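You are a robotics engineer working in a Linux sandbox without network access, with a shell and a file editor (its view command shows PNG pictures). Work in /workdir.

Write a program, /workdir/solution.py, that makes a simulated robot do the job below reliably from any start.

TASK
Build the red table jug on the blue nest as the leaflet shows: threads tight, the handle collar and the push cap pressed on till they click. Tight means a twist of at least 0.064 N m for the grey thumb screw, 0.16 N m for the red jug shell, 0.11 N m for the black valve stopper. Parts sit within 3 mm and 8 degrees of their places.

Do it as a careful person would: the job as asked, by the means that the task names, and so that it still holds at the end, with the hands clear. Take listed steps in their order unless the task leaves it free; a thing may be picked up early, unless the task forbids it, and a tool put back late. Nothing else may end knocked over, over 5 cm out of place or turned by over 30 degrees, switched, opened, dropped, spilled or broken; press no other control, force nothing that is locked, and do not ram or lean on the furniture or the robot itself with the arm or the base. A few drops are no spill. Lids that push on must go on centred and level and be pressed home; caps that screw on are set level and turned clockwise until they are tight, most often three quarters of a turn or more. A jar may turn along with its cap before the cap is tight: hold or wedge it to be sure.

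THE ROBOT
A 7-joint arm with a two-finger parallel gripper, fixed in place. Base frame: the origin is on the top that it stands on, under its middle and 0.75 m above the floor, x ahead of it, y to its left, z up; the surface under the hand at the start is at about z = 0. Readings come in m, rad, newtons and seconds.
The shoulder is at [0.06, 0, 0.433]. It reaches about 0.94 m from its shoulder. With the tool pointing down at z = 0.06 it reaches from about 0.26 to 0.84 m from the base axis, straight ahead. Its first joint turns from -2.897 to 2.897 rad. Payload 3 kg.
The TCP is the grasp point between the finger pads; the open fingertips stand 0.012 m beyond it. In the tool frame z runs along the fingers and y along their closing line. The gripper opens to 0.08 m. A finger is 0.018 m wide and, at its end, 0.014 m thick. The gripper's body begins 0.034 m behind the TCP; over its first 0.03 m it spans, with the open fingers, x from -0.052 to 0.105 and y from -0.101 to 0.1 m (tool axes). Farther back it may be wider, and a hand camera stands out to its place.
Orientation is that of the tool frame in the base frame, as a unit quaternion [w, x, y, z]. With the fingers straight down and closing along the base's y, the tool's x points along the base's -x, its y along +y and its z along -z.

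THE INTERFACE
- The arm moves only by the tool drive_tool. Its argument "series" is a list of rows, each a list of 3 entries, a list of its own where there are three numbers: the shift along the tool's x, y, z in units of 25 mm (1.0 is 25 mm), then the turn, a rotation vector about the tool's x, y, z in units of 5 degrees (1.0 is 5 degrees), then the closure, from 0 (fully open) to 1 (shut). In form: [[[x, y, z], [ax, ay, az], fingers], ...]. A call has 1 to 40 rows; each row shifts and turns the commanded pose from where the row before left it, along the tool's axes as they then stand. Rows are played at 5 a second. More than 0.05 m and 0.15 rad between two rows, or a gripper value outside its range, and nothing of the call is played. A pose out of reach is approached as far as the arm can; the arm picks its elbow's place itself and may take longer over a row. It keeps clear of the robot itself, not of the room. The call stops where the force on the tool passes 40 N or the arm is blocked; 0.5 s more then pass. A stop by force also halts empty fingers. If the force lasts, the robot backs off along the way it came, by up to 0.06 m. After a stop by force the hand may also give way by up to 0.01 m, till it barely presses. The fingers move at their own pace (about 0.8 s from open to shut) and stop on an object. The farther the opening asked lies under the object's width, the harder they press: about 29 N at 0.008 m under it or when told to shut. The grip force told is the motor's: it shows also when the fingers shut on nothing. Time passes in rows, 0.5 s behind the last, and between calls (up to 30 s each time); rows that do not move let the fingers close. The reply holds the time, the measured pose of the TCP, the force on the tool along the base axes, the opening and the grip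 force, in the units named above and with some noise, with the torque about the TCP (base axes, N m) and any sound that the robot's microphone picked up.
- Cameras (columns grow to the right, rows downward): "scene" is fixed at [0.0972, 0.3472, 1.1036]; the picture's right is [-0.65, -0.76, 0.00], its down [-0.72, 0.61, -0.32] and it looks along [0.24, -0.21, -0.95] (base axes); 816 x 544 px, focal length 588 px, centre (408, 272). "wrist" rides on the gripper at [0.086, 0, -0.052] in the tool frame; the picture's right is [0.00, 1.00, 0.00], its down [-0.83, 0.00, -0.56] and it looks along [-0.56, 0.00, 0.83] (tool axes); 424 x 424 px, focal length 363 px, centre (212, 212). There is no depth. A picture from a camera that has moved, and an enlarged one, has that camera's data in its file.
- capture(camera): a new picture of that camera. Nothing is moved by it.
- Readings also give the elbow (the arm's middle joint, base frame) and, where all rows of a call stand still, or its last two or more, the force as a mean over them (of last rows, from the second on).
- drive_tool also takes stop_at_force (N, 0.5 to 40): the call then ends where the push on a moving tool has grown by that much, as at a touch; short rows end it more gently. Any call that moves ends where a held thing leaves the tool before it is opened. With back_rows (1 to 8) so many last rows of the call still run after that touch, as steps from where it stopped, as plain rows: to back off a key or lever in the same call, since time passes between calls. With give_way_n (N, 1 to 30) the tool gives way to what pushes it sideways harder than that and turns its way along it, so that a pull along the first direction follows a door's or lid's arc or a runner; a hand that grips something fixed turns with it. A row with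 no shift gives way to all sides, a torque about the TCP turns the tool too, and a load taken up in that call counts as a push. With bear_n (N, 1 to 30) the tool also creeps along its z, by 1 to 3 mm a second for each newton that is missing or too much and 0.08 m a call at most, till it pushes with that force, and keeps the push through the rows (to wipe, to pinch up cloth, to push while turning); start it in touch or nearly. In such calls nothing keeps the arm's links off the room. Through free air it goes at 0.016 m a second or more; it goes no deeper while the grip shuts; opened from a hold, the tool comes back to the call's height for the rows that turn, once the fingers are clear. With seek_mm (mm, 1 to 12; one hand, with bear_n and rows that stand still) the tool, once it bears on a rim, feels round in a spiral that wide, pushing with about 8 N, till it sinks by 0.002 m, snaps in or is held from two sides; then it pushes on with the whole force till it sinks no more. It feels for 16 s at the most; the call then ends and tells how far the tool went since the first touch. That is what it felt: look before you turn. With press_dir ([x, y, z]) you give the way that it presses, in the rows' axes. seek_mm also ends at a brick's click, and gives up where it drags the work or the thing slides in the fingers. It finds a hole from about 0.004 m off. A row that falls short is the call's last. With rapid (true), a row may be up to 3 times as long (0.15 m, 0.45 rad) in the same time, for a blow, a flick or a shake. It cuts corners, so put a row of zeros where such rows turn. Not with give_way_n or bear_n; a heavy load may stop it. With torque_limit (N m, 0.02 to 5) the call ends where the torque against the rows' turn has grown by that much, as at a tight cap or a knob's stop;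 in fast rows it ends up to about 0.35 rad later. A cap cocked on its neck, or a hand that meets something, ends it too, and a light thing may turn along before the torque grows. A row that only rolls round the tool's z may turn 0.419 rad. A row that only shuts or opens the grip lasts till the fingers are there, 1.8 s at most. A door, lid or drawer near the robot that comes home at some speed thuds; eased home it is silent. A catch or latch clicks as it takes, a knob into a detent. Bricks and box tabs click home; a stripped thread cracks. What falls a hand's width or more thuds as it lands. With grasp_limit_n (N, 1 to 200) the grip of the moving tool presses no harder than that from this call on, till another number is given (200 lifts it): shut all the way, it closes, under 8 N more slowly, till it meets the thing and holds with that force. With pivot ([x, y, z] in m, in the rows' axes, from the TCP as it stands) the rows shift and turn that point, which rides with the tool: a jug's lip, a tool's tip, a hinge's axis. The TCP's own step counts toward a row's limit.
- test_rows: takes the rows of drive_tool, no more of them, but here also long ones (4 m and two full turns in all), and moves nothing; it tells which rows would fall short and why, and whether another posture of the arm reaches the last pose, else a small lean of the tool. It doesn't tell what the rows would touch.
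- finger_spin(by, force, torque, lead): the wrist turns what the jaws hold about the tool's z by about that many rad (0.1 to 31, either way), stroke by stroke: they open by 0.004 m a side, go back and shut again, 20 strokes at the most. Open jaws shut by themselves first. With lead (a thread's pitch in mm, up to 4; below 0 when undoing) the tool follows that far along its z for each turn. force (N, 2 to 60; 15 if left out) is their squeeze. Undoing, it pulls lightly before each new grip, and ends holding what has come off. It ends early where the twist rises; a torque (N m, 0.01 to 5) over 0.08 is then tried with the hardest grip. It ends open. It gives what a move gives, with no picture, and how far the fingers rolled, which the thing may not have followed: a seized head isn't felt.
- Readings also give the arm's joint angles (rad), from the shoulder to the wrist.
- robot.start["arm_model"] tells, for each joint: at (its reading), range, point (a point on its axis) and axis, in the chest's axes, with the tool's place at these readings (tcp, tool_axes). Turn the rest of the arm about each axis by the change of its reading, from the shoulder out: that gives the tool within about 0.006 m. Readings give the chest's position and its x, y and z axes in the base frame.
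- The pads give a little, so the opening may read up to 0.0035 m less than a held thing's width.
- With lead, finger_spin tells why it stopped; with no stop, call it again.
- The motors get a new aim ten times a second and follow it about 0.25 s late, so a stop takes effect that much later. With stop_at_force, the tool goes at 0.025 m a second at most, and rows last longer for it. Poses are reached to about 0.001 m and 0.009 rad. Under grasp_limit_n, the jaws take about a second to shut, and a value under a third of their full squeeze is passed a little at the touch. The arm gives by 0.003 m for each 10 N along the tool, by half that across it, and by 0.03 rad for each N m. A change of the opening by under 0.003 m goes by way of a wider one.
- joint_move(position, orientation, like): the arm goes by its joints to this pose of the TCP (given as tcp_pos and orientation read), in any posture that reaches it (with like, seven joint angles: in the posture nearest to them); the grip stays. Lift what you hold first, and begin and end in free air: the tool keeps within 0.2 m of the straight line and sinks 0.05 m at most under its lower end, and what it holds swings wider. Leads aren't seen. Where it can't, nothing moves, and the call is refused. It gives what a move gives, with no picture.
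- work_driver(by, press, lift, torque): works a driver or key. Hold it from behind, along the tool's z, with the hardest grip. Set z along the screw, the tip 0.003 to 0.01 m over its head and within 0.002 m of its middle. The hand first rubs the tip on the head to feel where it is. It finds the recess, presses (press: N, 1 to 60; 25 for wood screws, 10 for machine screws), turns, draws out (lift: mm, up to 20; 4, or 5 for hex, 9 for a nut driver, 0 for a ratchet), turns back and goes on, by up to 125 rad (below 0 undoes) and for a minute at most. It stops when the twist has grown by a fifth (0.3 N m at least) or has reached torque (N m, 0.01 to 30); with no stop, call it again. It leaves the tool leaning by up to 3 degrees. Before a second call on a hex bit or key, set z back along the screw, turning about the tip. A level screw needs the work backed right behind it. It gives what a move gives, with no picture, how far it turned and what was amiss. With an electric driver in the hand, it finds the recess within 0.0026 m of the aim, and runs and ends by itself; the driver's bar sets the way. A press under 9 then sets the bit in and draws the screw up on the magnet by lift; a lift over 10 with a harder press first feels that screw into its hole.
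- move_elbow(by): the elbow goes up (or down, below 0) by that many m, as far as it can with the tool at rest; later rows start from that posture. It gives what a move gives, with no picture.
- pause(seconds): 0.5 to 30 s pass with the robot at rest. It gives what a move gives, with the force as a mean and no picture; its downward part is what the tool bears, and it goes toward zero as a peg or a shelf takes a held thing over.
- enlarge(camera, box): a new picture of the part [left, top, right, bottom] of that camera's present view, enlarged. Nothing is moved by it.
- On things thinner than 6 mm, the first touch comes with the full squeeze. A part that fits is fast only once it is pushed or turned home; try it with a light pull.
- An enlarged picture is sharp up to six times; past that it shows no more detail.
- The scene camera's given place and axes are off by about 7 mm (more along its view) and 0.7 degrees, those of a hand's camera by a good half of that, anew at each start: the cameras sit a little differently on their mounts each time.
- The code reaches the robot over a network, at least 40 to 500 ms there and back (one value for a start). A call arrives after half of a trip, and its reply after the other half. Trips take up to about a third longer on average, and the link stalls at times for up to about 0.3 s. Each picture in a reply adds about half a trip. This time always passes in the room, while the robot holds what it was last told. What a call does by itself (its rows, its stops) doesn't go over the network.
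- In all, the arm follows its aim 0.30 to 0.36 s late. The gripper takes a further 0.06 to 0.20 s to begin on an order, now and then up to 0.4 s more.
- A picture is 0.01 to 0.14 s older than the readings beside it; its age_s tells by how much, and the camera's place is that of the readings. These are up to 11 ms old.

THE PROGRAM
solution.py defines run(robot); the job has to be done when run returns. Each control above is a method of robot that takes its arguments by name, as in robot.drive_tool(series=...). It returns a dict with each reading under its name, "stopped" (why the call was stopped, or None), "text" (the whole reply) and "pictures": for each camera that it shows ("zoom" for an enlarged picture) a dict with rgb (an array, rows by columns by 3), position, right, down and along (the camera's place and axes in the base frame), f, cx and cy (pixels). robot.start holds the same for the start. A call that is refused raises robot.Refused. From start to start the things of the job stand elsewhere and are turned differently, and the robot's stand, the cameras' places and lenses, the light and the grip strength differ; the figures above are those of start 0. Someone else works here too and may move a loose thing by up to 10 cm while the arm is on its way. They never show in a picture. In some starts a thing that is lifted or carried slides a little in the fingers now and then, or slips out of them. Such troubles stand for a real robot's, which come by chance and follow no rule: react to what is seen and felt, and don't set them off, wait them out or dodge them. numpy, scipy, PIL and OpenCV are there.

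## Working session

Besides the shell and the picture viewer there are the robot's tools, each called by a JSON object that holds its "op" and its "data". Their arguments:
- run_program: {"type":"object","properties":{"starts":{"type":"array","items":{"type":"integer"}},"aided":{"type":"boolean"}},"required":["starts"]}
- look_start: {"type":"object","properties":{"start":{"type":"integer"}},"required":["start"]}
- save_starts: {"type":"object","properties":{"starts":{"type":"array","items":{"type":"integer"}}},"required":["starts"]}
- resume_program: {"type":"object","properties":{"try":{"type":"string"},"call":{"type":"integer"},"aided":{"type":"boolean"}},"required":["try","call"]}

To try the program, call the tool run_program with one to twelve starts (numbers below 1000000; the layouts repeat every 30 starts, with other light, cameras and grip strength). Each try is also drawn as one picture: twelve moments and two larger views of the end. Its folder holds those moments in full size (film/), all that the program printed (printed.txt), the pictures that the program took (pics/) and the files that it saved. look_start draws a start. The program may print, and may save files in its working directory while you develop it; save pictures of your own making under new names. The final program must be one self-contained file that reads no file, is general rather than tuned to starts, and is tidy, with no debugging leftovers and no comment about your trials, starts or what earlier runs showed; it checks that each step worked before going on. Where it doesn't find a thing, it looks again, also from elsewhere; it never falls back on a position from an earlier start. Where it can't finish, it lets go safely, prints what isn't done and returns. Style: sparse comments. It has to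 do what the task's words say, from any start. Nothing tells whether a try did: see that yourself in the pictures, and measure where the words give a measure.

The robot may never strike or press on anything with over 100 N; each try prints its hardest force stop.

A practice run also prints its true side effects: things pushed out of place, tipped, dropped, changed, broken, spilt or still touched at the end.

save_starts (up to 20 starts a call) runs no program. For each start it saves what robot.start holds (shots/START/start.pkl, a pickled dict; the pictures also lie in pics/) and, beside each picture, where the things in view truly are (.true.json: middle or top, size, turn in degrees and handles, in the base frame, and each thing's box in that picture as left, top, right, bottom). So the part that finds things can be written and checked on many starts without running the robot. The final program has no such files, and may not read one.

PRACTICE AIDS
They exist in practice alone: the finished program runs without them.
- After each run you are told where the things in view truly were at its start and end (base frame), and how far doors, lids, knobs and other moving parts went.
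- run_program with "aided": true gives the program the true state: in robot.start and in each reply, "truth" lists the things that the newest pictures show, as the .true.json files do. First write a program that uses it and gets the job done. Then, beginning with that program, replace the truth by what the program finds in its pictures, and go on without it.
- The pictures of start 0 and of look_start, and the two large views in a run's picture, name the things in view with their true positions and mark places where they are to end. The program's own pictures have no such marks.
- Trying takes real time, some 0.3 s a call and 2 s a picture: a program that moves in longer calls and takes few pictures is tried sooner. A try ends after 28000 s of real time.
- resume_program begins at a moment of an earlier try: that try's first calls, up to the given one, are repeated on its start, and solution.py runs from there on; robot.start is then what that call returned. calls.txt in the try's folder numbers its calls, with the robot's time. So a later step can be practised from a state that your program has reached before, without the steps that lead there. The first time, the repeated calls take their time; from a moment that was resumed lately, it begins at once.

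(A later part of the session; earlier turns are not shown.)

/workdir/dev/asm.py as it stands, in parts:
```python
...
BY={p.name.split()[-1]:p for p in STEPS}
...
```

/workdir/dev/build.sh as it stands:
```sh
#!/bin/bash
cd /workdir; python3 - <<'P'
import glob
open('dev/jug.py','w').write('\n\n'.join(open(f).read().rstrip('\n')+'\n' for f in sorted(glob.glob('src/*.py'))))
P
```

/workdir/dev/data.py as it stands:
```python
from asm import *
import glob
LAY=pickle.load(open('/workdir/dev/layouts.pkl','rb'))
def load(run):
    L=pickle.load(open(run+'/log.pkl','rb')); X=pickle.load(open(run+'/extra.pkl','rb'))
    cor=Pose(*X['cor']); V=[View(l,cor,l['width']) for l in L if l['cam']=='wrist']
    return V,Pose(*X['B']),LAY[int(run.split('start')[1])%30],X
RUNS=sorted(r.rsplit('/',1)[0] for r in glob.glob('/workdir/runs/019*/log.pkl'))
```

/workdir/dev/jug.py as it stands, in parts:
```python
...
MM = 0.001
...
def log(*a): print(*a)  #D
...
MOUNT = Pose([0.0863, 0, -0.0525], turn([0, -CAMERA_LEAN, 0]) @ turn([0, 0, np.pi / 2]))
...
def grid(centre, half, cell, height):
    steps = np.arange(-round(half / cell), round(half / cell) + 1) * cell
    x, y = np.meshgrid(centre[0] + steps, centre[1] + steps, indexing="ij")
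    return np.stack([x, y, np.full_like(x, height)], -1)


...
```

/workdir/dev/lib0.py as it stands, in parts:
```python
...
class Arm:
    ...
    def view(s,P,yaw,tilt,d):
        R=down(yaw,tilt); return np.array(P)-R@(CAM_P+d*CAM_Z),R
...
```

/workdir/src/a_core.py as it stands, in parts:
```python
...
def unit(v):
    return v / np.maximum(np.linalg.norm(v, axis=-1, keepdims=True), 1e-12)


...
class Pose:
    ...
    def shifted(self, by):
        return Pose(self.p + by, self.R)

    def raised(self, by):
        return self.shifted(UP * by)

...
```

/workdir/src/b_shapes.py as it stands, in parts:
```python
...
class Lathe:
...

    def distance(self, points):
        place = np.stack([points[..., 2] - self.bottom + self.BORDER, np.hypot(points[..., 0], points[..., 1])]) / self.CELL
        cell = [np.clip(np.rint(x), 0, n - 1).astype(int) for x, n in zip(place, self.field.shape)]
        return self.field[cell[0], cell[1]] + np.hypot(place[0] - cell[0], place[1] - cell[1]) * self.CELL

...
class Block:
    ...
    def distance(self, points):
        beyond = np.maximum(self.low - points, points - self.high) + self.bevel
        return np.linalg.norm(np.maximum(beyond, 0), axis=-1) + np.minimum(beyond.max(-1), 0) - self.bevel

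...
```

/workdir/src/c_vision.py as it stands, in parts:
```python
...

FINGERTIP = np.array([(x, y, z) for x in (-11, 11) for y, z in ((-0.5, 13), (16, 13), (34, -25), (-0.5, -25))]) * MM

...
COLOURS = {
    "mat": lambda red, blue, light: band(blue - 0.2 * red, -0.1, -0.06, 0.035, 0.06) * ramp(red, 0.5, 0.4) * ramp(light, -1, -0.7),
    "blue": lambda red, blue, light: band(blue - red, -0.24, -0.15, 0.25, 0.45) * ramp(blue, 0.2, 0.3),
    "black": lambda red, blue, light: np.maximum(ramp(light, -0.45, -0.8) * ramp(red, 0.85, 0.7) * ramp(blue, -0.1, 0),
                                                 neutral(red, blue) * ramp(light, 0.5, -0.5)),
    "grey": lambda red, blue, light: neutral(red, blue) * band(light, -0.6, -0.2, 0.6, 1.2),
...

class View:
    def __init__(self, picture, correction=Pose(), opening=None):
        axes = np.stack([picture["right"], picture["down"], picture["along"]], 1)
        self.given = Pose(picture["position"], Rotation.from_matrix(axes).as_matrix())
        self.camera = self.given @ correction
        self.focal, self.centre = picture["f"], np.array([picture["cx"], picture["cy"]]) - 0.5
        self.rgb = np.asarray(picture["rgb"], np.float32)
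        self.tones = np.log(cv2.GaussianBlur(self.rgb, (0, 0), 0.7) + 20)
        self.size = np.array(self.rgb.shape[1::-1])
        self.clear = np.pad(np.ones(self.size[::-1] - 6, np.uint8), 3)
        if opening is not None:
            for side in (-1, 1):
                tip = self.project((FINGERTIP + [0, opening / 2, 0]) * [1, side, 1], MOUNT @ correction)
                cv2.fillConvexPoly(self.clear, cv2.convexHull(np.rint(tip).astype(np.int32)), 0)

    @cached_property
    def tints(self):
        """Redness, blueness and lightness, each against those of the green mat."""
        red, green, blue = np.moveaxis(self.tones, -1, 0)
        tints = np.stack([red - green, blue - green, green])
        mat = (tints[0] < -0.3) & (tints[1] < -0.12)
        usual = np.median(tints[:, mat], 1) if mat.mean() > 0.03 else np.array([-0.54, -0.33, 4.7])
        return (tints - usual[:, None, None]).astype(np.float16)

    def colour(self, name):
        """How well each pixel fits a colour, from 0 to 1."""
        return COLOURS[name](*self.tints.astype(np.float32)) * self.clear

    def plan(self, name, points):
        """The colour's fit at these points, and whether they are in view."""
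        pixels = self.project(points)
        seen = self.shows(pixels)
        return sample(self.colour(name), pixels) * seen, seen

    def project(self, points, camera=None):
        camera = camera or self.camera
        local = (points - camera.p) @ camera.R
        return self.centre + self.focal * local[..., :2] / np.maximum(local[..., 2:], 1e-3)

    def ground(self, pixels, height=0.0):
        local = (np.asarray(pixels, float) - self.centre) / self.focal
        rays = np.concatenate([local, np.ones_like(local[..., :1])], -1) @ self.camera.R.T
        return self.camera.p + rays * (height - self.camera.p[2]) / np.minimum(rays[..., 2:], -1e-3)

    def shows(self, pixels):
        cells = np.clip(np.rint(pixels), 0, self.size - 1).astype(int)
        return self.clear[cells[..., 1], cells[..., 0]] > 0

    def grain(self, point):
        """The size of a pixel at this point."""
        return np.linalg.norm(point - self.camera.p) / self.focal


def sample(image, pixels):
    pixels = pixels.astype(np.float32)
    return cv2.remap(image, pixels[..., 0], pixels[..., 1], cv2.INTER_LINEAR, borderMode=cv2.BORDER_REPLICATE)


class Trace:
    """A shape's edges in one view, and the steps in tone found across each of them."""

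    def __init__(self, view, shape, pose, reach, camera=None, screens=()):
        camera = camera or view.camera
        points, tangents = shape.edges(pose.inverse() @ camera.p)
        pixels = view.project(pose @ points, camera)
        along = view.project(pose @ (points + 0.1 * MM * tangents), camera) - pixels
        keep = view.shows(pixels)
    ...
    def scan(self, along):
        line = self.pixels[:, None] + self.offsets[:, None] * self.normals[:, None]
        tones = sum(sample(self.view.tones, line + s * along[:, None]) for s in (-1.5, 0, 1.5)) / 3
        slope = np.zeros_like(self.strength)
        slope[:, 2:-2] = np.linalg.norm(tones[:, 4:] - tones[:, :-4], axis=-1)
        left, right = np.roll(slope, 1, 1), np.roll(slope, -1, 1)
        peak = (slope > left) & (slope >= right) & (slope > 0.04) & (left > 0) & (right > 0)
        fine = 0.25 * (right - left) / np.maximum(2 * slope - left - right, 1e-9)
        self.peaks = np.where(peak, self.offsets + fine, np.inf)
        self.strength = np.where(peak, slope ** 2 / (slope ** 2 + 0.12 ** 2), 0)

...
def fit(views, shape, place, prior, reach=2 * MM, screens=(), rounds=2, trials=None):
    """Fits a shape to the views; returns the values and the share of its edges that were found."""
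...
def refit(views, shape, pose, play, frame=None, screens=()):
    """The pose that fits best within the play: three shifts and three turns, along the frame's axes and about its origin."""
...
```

View /workdir/view/m.png

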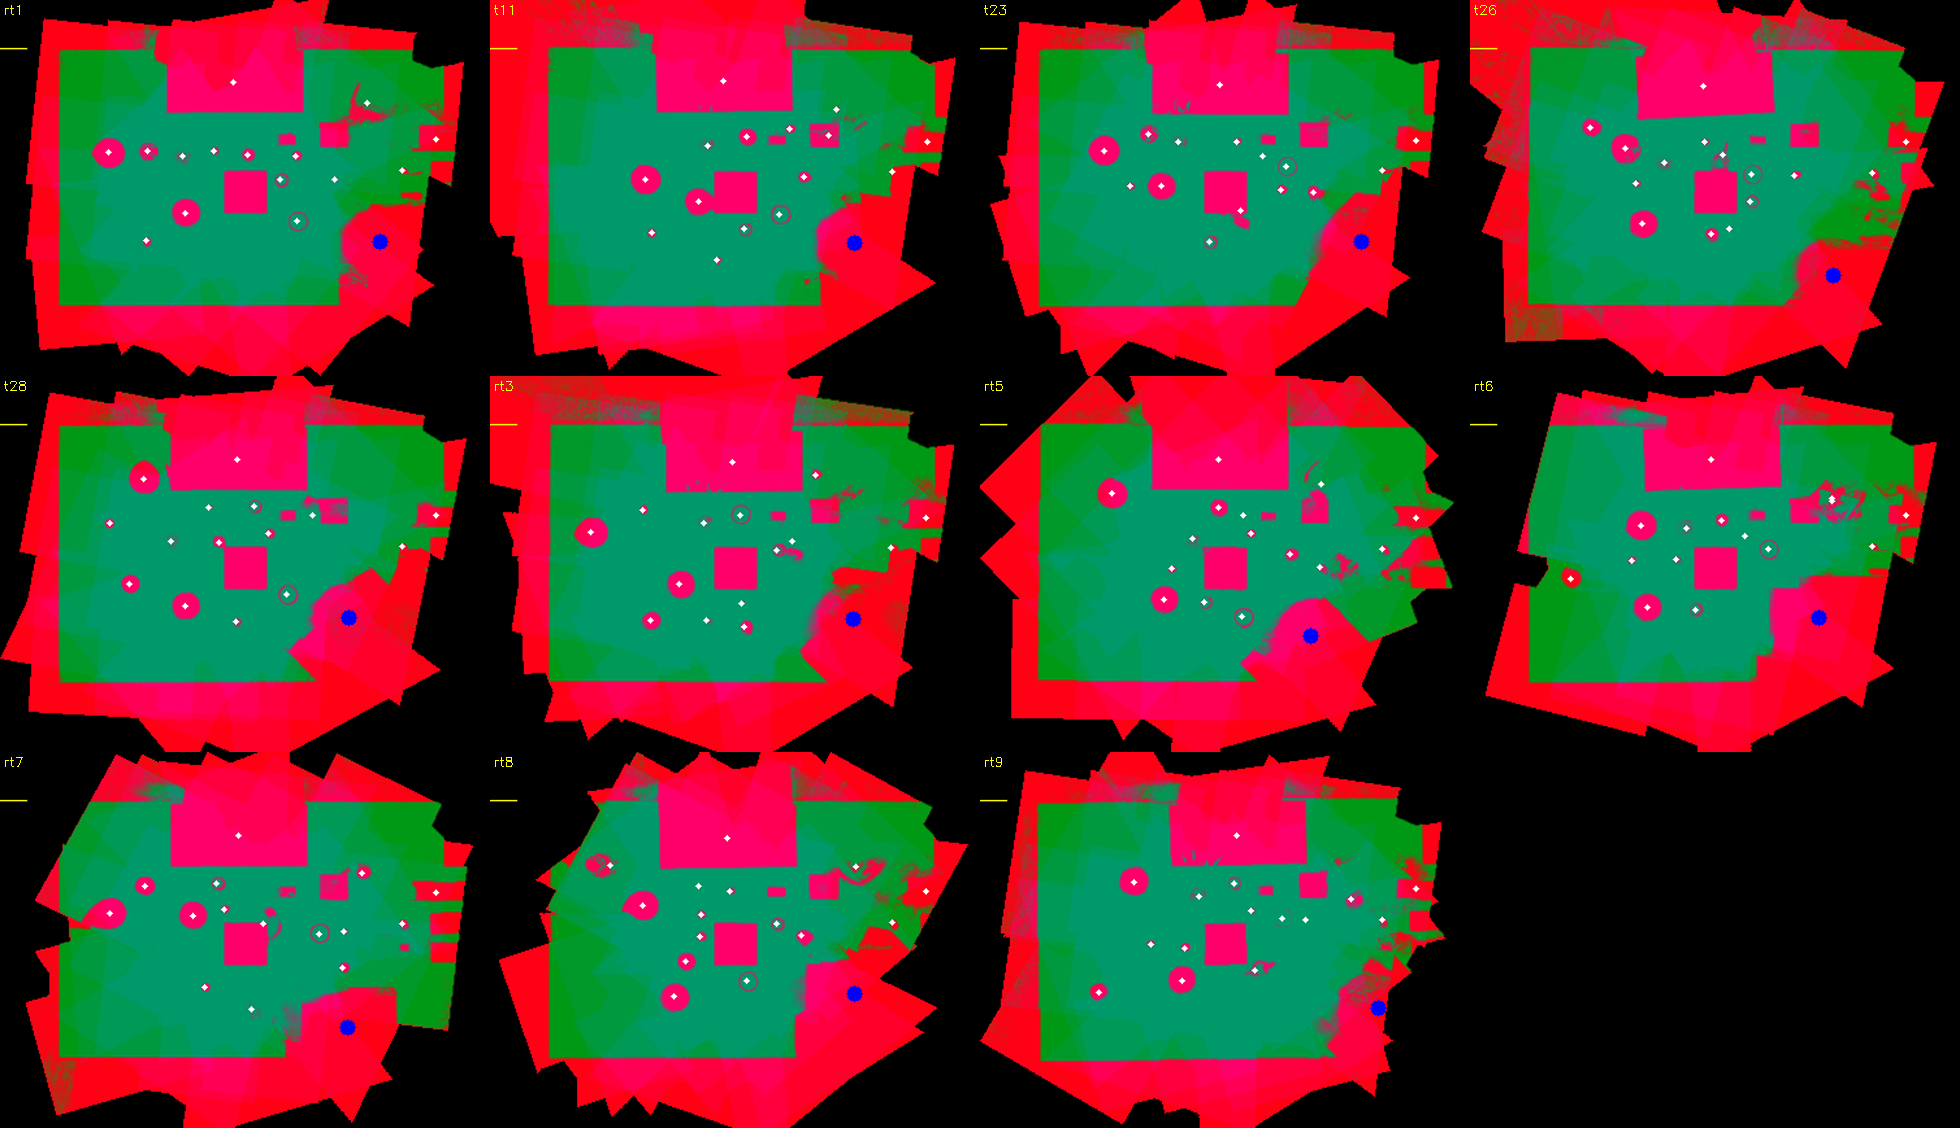

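```bash
cd /workdir; ls runs/021_start11/pics | sed -n '1,6p;100,103p'; ls runs/021_start11/pics/*.png | wc -l; python3 - <<'E'
s=open('src/c_vision.py').read()
a=s.index('class View:'); b=s.index('    def project(')
s=s[:a]+'''def chroma(tones):
    return np.stack([tones[..., 0] - tones[..., 1], tones[..., 2] - tones[..., 1], tones[..., 1]])


def sample(image, pixels):
    pixels = pixels.astype(np.float32)
    return cv2.remap(image, pixels[..., 0], pixels[..., 1], cv2.INTER_LINEAR, borderMode=cv2.BORDER_REPLICATE)


class View:
    def __init__(self, picture, correction=Pose(), opening=None):
        axes = np.stack([picture["right"], picture["down"], picture["along"]], 1)
        self.given = Pose(picture["position"], Rotation.from_matrix(axes).as_matrix())
        self.camera = self.given @ correction
        self.focal, self.centre = picture["f"], np.array([picture["cx"], picture["cy"]]) - 0.5
        self.rgb = cv2.GaussianBlur(np.asarray(picture["rgb"], np.uint8), (0, 0), 0.7)
        self.size = np.array(self.rgb.shape[1::-1])
        self.clear = np.pad(np.ones(self.size[::-1] - 6, np.uint8), 3)
        if opening is not None:
            for side in (-1, 1):
                tip = self.project((FINGERTIP + [0, opening / 2, 0]) * [1, side, 1], MOUNT @ correction)
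                cv2.fillConvexPoly(self.clear, cv2.convexHull(np.rint(tip).astype(np.int32)), 0)
        tints = chroma(TONES[self.rgb[::4, ::4]])
        mat = (tints[0] < -0.2) & (tints[1] < -0.15)
        self.balance = np.median(tints[:, mat], 1) if mat.mean() > 0.05 else np.float32([-0.42, -0.3, 4.75])

    def tones(self, pixels):
        return TONES[sample(self.rgb, pixels)]

    def colour(self, name, pixels):
        """How well these pixels fit a colour, from 0 to 1. Colours are taken against that of the green mat."""
        return COLOURS[name](*(chroma(self.tones(pixels)) - self.balance[:, None, None])) * self.shows(pixels)

    def plan(self, name, points):
        """The colour's fit at these points, and whether they are in view."""
        pixels = self.project(points)
        return self.colour(name, pixels), self.shows(pixels)

'''+s[b:]
a=s.index('def sample(image, pixels):',s.index('def grain')); b=s.index('class Trace:')
s=s[:a]+s[b:]
s=s.replace("sample(self.view.tones, line + s * along[:, None])","self.view.tones(line + s * along[:, None])")
s=s.replace("FINGERTIP = ","TONES = np.log(np.arange(256, dtype=np.float32) + 20)\nFINGERTIP = ")
open('src/c_vision.py','w').write(s)

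s=open('src/b_shapes.py').read()
a=s.index('    @cached_property\n    def skin'); b=s.index('    def distance(self, points):\n        return np.min([solid')
s=s[:a]+'''    @cached_property
    def surface(self):
        """Points all over the surface, and their normals."""
        points = np.random.default_rng(0).uniform(self.low - 3 * MM, self.high + 3 * MM, (20000, 3))
        step = 0.5 * MM * np.eye(3)
        points = points[np.argsort(np.abs(self.distance(points)))[:4000]]
        for _ in range(3):
            slope = unit(self.distance(points[:, None] + step) - self.distance(points[:, None] - step))
            points -= slope * self.distance(points)[:, None]
        keep = np.abs(self.distance(points)) < 0.3 * MM
        return points[keep], slope[keep]

    @cached_property
    def skin(self):
        """A few points spread evenly over the surface."""
        points = self.surface[0]
        chosen, gaps = [0], np.full(len(points), np.inf)
        while len(chosen) < 160:
            gaps = np.minimum(gaps, np.linalg.norm(points - points[chosen[-1]], axis=1))
            chosen.append(gaps.argmax())
        return points[chosen]

    def resting(self, axes, point=(0, 0, 0)):
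        """The pose with these axes that has its middle over the point and touches the table."""
        pose = Pose(point - axes @ self.middle, axes)
        return pose.raised(-(pose @ self.surface[0])[:, 2].min())

'''+s[b:]
open('src/b_shapes.py','w').write(s)
E
cat > src/g_find.py <<'E'
# ---------------------------------------------------------------- finding things

class Patch:
    """One colour's fit round a point of a view, scaled to cells of a given size."""

    def __init__(self, view, colour, point, half, cell):
        self.view, self.glossy, self.cell = view, colour == "steel", cell
        self.origin, self.scale, self.count = view.project(point), view.grain(point) / cell, int(half / cell)
        pixels = self.origin + grid((0, 0), self.count, 1, 0)[..., 1::-1] / self.scale
        self.fit, self.clear = view.colour(colour, pixels), view.shows(pixels).astype(np.float32)

    def cells(self, points):
        return (self.view.project(points) - self.origin) * self.scale + self.count

    def stamp(self, shape, pose):
        """Weights that are positive on the shape's picture and negative round it."""
        points, normals = pose @ shape.surface[0], shape.surface[1] @ pose.R.T
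        cells = self.cells(points) - self.cells(pose @ shape.middle)
        half = int(np.abs(cells).max()) + 6
        columns, rows = np.rint(cells + half).astype(int).T
        whole, body = np.zeros((2, 2 * half + 1, 2 * half + 1), np.uint8)
        whole[rows, columns] = 1
        shown = slice(None)
        if self.glossy:
            sight = unit(self.view.camera.p - pose.p)
            shown = (normals @ sight > 0) & (2 * (normals @ sight) * normals[:, 2] > sight[2])
        body[rows[shown], columns[shown]] = 1
        whole, body = (cv2.morphologyEx(mask, cv2.MORPH_CLOSE, np.ones((3, 3))) for mask in (whole, body))
        halo = cv2.dilate(whole, np.ones((9, 9))) - cv2.dilate(whole, np.ones((2, 2)))
        return (body / max(body.sum(), 1) - halo / halo.sum()).astype(np.float32)

    def likeness(self, shape, pose, shifts):
        """How well the shape matches at each shift from the pose; NaN where it is out of view."""
        cells = self.cells(pose @ shape.middle + shifts)[None]
        scores = cv2.filter2D(self.fit, -1, self.stamp(shape, pose), borderType=cv2.BORDER_CONSTANT)
        size = int(1.4 * shape.span / self.cell)
        seen = sample(cv2.blur(self.clear, (size, size)), cells)[0] > 0.85
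        return np.where(seen, sample(scores, cells)[0], np.nan)


def consensus(scores):
    """The mean over the views that see a place, without the worst of them, which may be blocked."""
    ranked, count = -np.sort(-scores, 0), np.isfinite(scores).sum(0)
    used = np.minimum(count, np.maximum(np.ceil(0.7 * count), 2))
    taken = np.arange(len(scores)).reshape(-1, *[1] * count.ndim) < used
    return np.where(taken, ranked, 0).sum(0) / (used + 0.4)


def matches(views, thing, poses, half, lifts=(0,)):
    """For each pose, its best match within a square round it: (score, pose), the best first."""
    shape, point = thing.shape, poses[0] @ thing.shape.middle
    cell = max(shape.span / 24, 1.4 * MM)
    patches = [Patch(view, thing.colour, point, 1.3 * (half + shape.span) + max(lifts) + 6 * cell, cell) for view in views
               if view.shows(view.project(point + grid((0, 0), half, half, 0))).any()]
    if not any(patch.fit.sum() * cell ** 2 > 0.15 * shape.span ** 2 for patch in patches):
        return []
    shifts = np.vstack([grid((0, 0), half, cell, lift).reshape(-1, 3) for lift in lifts])
    found = []
    for pose in poses:
        scores = consensus(np.array([patch.likeness(shape, pose, shifts) for patch in patches]))
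        found.append((scores.max(), pose.shifted(shifts[scores.argmax()])))
    return sorted(found, key=lambda match: -match[0])


def candidates(views, thing, turns, places, half):
    """Where, in squares round the places, the thing may rest with any of these axes; the best first."""
    found = []
    for place in places:
        found += matches(views, thing, [thing.shape.resting(axes, place) for axes in turns], half)[:1]
    apart = []
    for score, pose in sorted(found, key=lambda match: -match[0]):
        middle = pose @ thing.shape.middle
        if score > 0.15 and all(np.linalg.norm(other @ thing.shape.middle - middle) > 0.5 * thing.shape.span for other in apart):
            apart.append(pose)
    return apart
E
dev/build.sh; cat > /tmp/a.py <<'E'
import sys; sys.path.insert(0,'/workdir/dev')
from data import *
for r in RUNS[:int(sys.argv[1])]:
    V,B,T,X=load(r); bal=np.median([v.balance for v in V],0)
    for v in V: v.balance[:2]=bal[:2]
    places=[B@[x,y,0] for x in np.arange(-.5,.55,.12) for y in np.arange(-.28,.4,.12)]
    t0=time.time(); out=[]
    for n,p in BY.items():
        if n=='collar': continue
        C=candidates(V,p,[np.eye(3)],places,.06); R=[]
        for c in C[:4]:
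            W=[v for v in V if v.shows(v.project(c@p.shape.middle))]
            s,P=(matches(W,p,[c],.01) or [(0,c)])[0]
            P,e=refit(W[:8],p.shape,P,[.004,.004,.0005,0,0,0]); R.append((s+e,s,e,np.linalg.norm((P.p-T[n]['centre'])[:2])*1000))
        good=[x for x in R if x[3]<4]; bad=[x for x in R if x[3]>=15]
        g=max(good) if good else (0,0,0,99); b=max(bad) if bad else (0,0,0,0)
        out.append(f"{n[:4]} {g[1]*100:.0f}+{g[2]*100:.0f}/{b[1]*100:.0f}+{b[2]*100:.0f}"+('!!' if g[0]<b[0]+.15 else ''))
    print(r[-2:],round(time.time()-t0),' '.join(out),flush=True)
E
python3 /tmp/a.py 11
```

```text
000_scene.json
000_scene.png
000_wrist.json
000_wrist.png
004_wrist.json
004_wrist.png
232_wrist.png
245_zoom.json
245_zoom.png
248_zoom.json
134
t1 73 foot 87+55/37+10 scre 79+62/56+25 cush 82+62/0+0 line 62+58/48+23 gask 71+69/23+28 shel 66+69/16+13 ring 73+75/19+16 stra 74+58/49+21 stop 77+67/32+40 pin 70+65/33+52 cap 76+70/31+36
11 63 foot 84+53/35+16 scre 78+59/64+26 cush 82+66/0+0 line 63+55/55+18 gask 73+66/29+24 shel 75+59/29+11 ring 77+71/25+48 stra 74+57/46+21 stop 66+63/33+37 pin 71+55/31+21 cap 68+59/33+14
23 59 foot 73+55/44+23 scre 80+70/41+41 cush 76+62/0+0 line 64+58/51+19 gask 69+72/28+25 shel 70+67/32+13 ring 77+71/17+47 stra 0+0/51+25!! stop 60+66/35+23 pin 86+71/32+36 cap 69+73/27+40
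26 65 foot 83+53/49+27 scre 82+63/64+24 cush 65+49/0+0 line 65+59/43+31 gask 70+73/22+31 shel 74+48/19+19 ring 72+76/15+43 stra 68+65/50+20 stop 72+68/36+38 pin 83+73/34+37 cap 0+0/26+39!!
28 61 foot 84+51/48+26 scre 78+63/65+24 cush 79+63/0+0 line 58+51/52+18 gask 71+64/24+26 shel 65+67/16+10 ring 80+70/23+50 stra 76+61/48+22 stop 69+64/40+34 pin 85+70/34+28 cap 75+70/23+38
t3 65 foot 86+54/39+24 scre 80+64/62+24 cush 80+59/0+0 line 0+0/56+18!! gask 44+59/39+26 shel 66+64/32+12 ring 72+69/20+49 stra 69+56/52+24 stop 69+66/40+33 pin 81+69/30+30 cap 61+53/21+38
t5 56 foot 82+56/34+24 scre 81+71/61+24 cush 81+71/0+0 line 60+60/51+15 gask 65+71/26+23 shel 64+47/0+0 ring 70+75/20+48 stra 61+43/51+22 stop 72+68/36+38 pin 82+71/34+31 cap 73+73/30+33
t6 49 foot 79+57/36+25 scre 80+71/65+27 cush 63+78/18+20 line 61+61/49+26 gask 71+75/29+25 shel 64+66/0+0 ring 61+68/17+77 stra 67+63/48+22 stop 77+70/38+41 pin 84+72/40+39 cap 56+62/23+44
t7 72 foot 82+41/38+21 scre 87+62/68+23 cush 82+53/0+0 line 55+49/49+20 gask 76+45/29+35 shel 0+0/47+15!! ring 76+53/28+43 stra 82+48/43+29 stop 59+41/41+30 pin 73+56/31+24 cap 59+52/26+31
Still running in the background as job /tmp/bash_jobs.1000/18baabfd4c5b (pid 3628).
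```

```bash
cd /workdir; ls; ls src dev; wc -l src/*.py dev/*.py; cat dev/build.sh
```

```text
dev
pics
runs
shots
solution.py
src
start0
view
dev:
__pycache__
asm.py
build.sh
cal0.pkl
cal0.py
cal4.py
col.py
cor0.pkl
cor4.pkl
data.py
dims.py
draw.py
ex.py
hand.py
jug.py
layouts.pkl
leaf.py
lib0.py
mont.py
sheet.py
t1.py
tab.py
top.py

src:
a_core.py
b_shapes.py
c_vision.py
d_parts.py
e_plan.py
f_eyes.py
g_find.py
h_survey.py
i_grasp.py
j_hands.py
   220 src/a_core.py
   165 src/b_shapes.py
   189 src/c_vision.py
    61 src/d_parts.py
   168 src/e_plan.py
   111 src/f_eyes.py
    75 src/g_find.py
    39 src/h_survey.py
   101 src/i_grasp.py
    90 src/j_hands.py
   121 dev/asm.py
    37 dev/cal0.py
    45 dev/cal4.py
    34 dev/col.py
     8 dev/data.py
    43 dev/dims.py
     8 dev/draw.py
    43 dev/ex.py
    14 dev/hand.py
  1237 dev/jug.py
    19 dev/leaf.py
    43 dev/lib0.py
    13 dev/mont.py
    11 dev/sheet.py
     9 dev/t1.py
    11 dev/tab.py
    23 dev/top.py
  2938 total
#!/bin/bash
cd /workdir; python3 - <<'P'
import glob
open('dev/jug.py','w').write('\n\n'.join(open(f).read().rstrip('\n')+'\n' for f in sorted(glob.glob('src/*.py'))))
P
```

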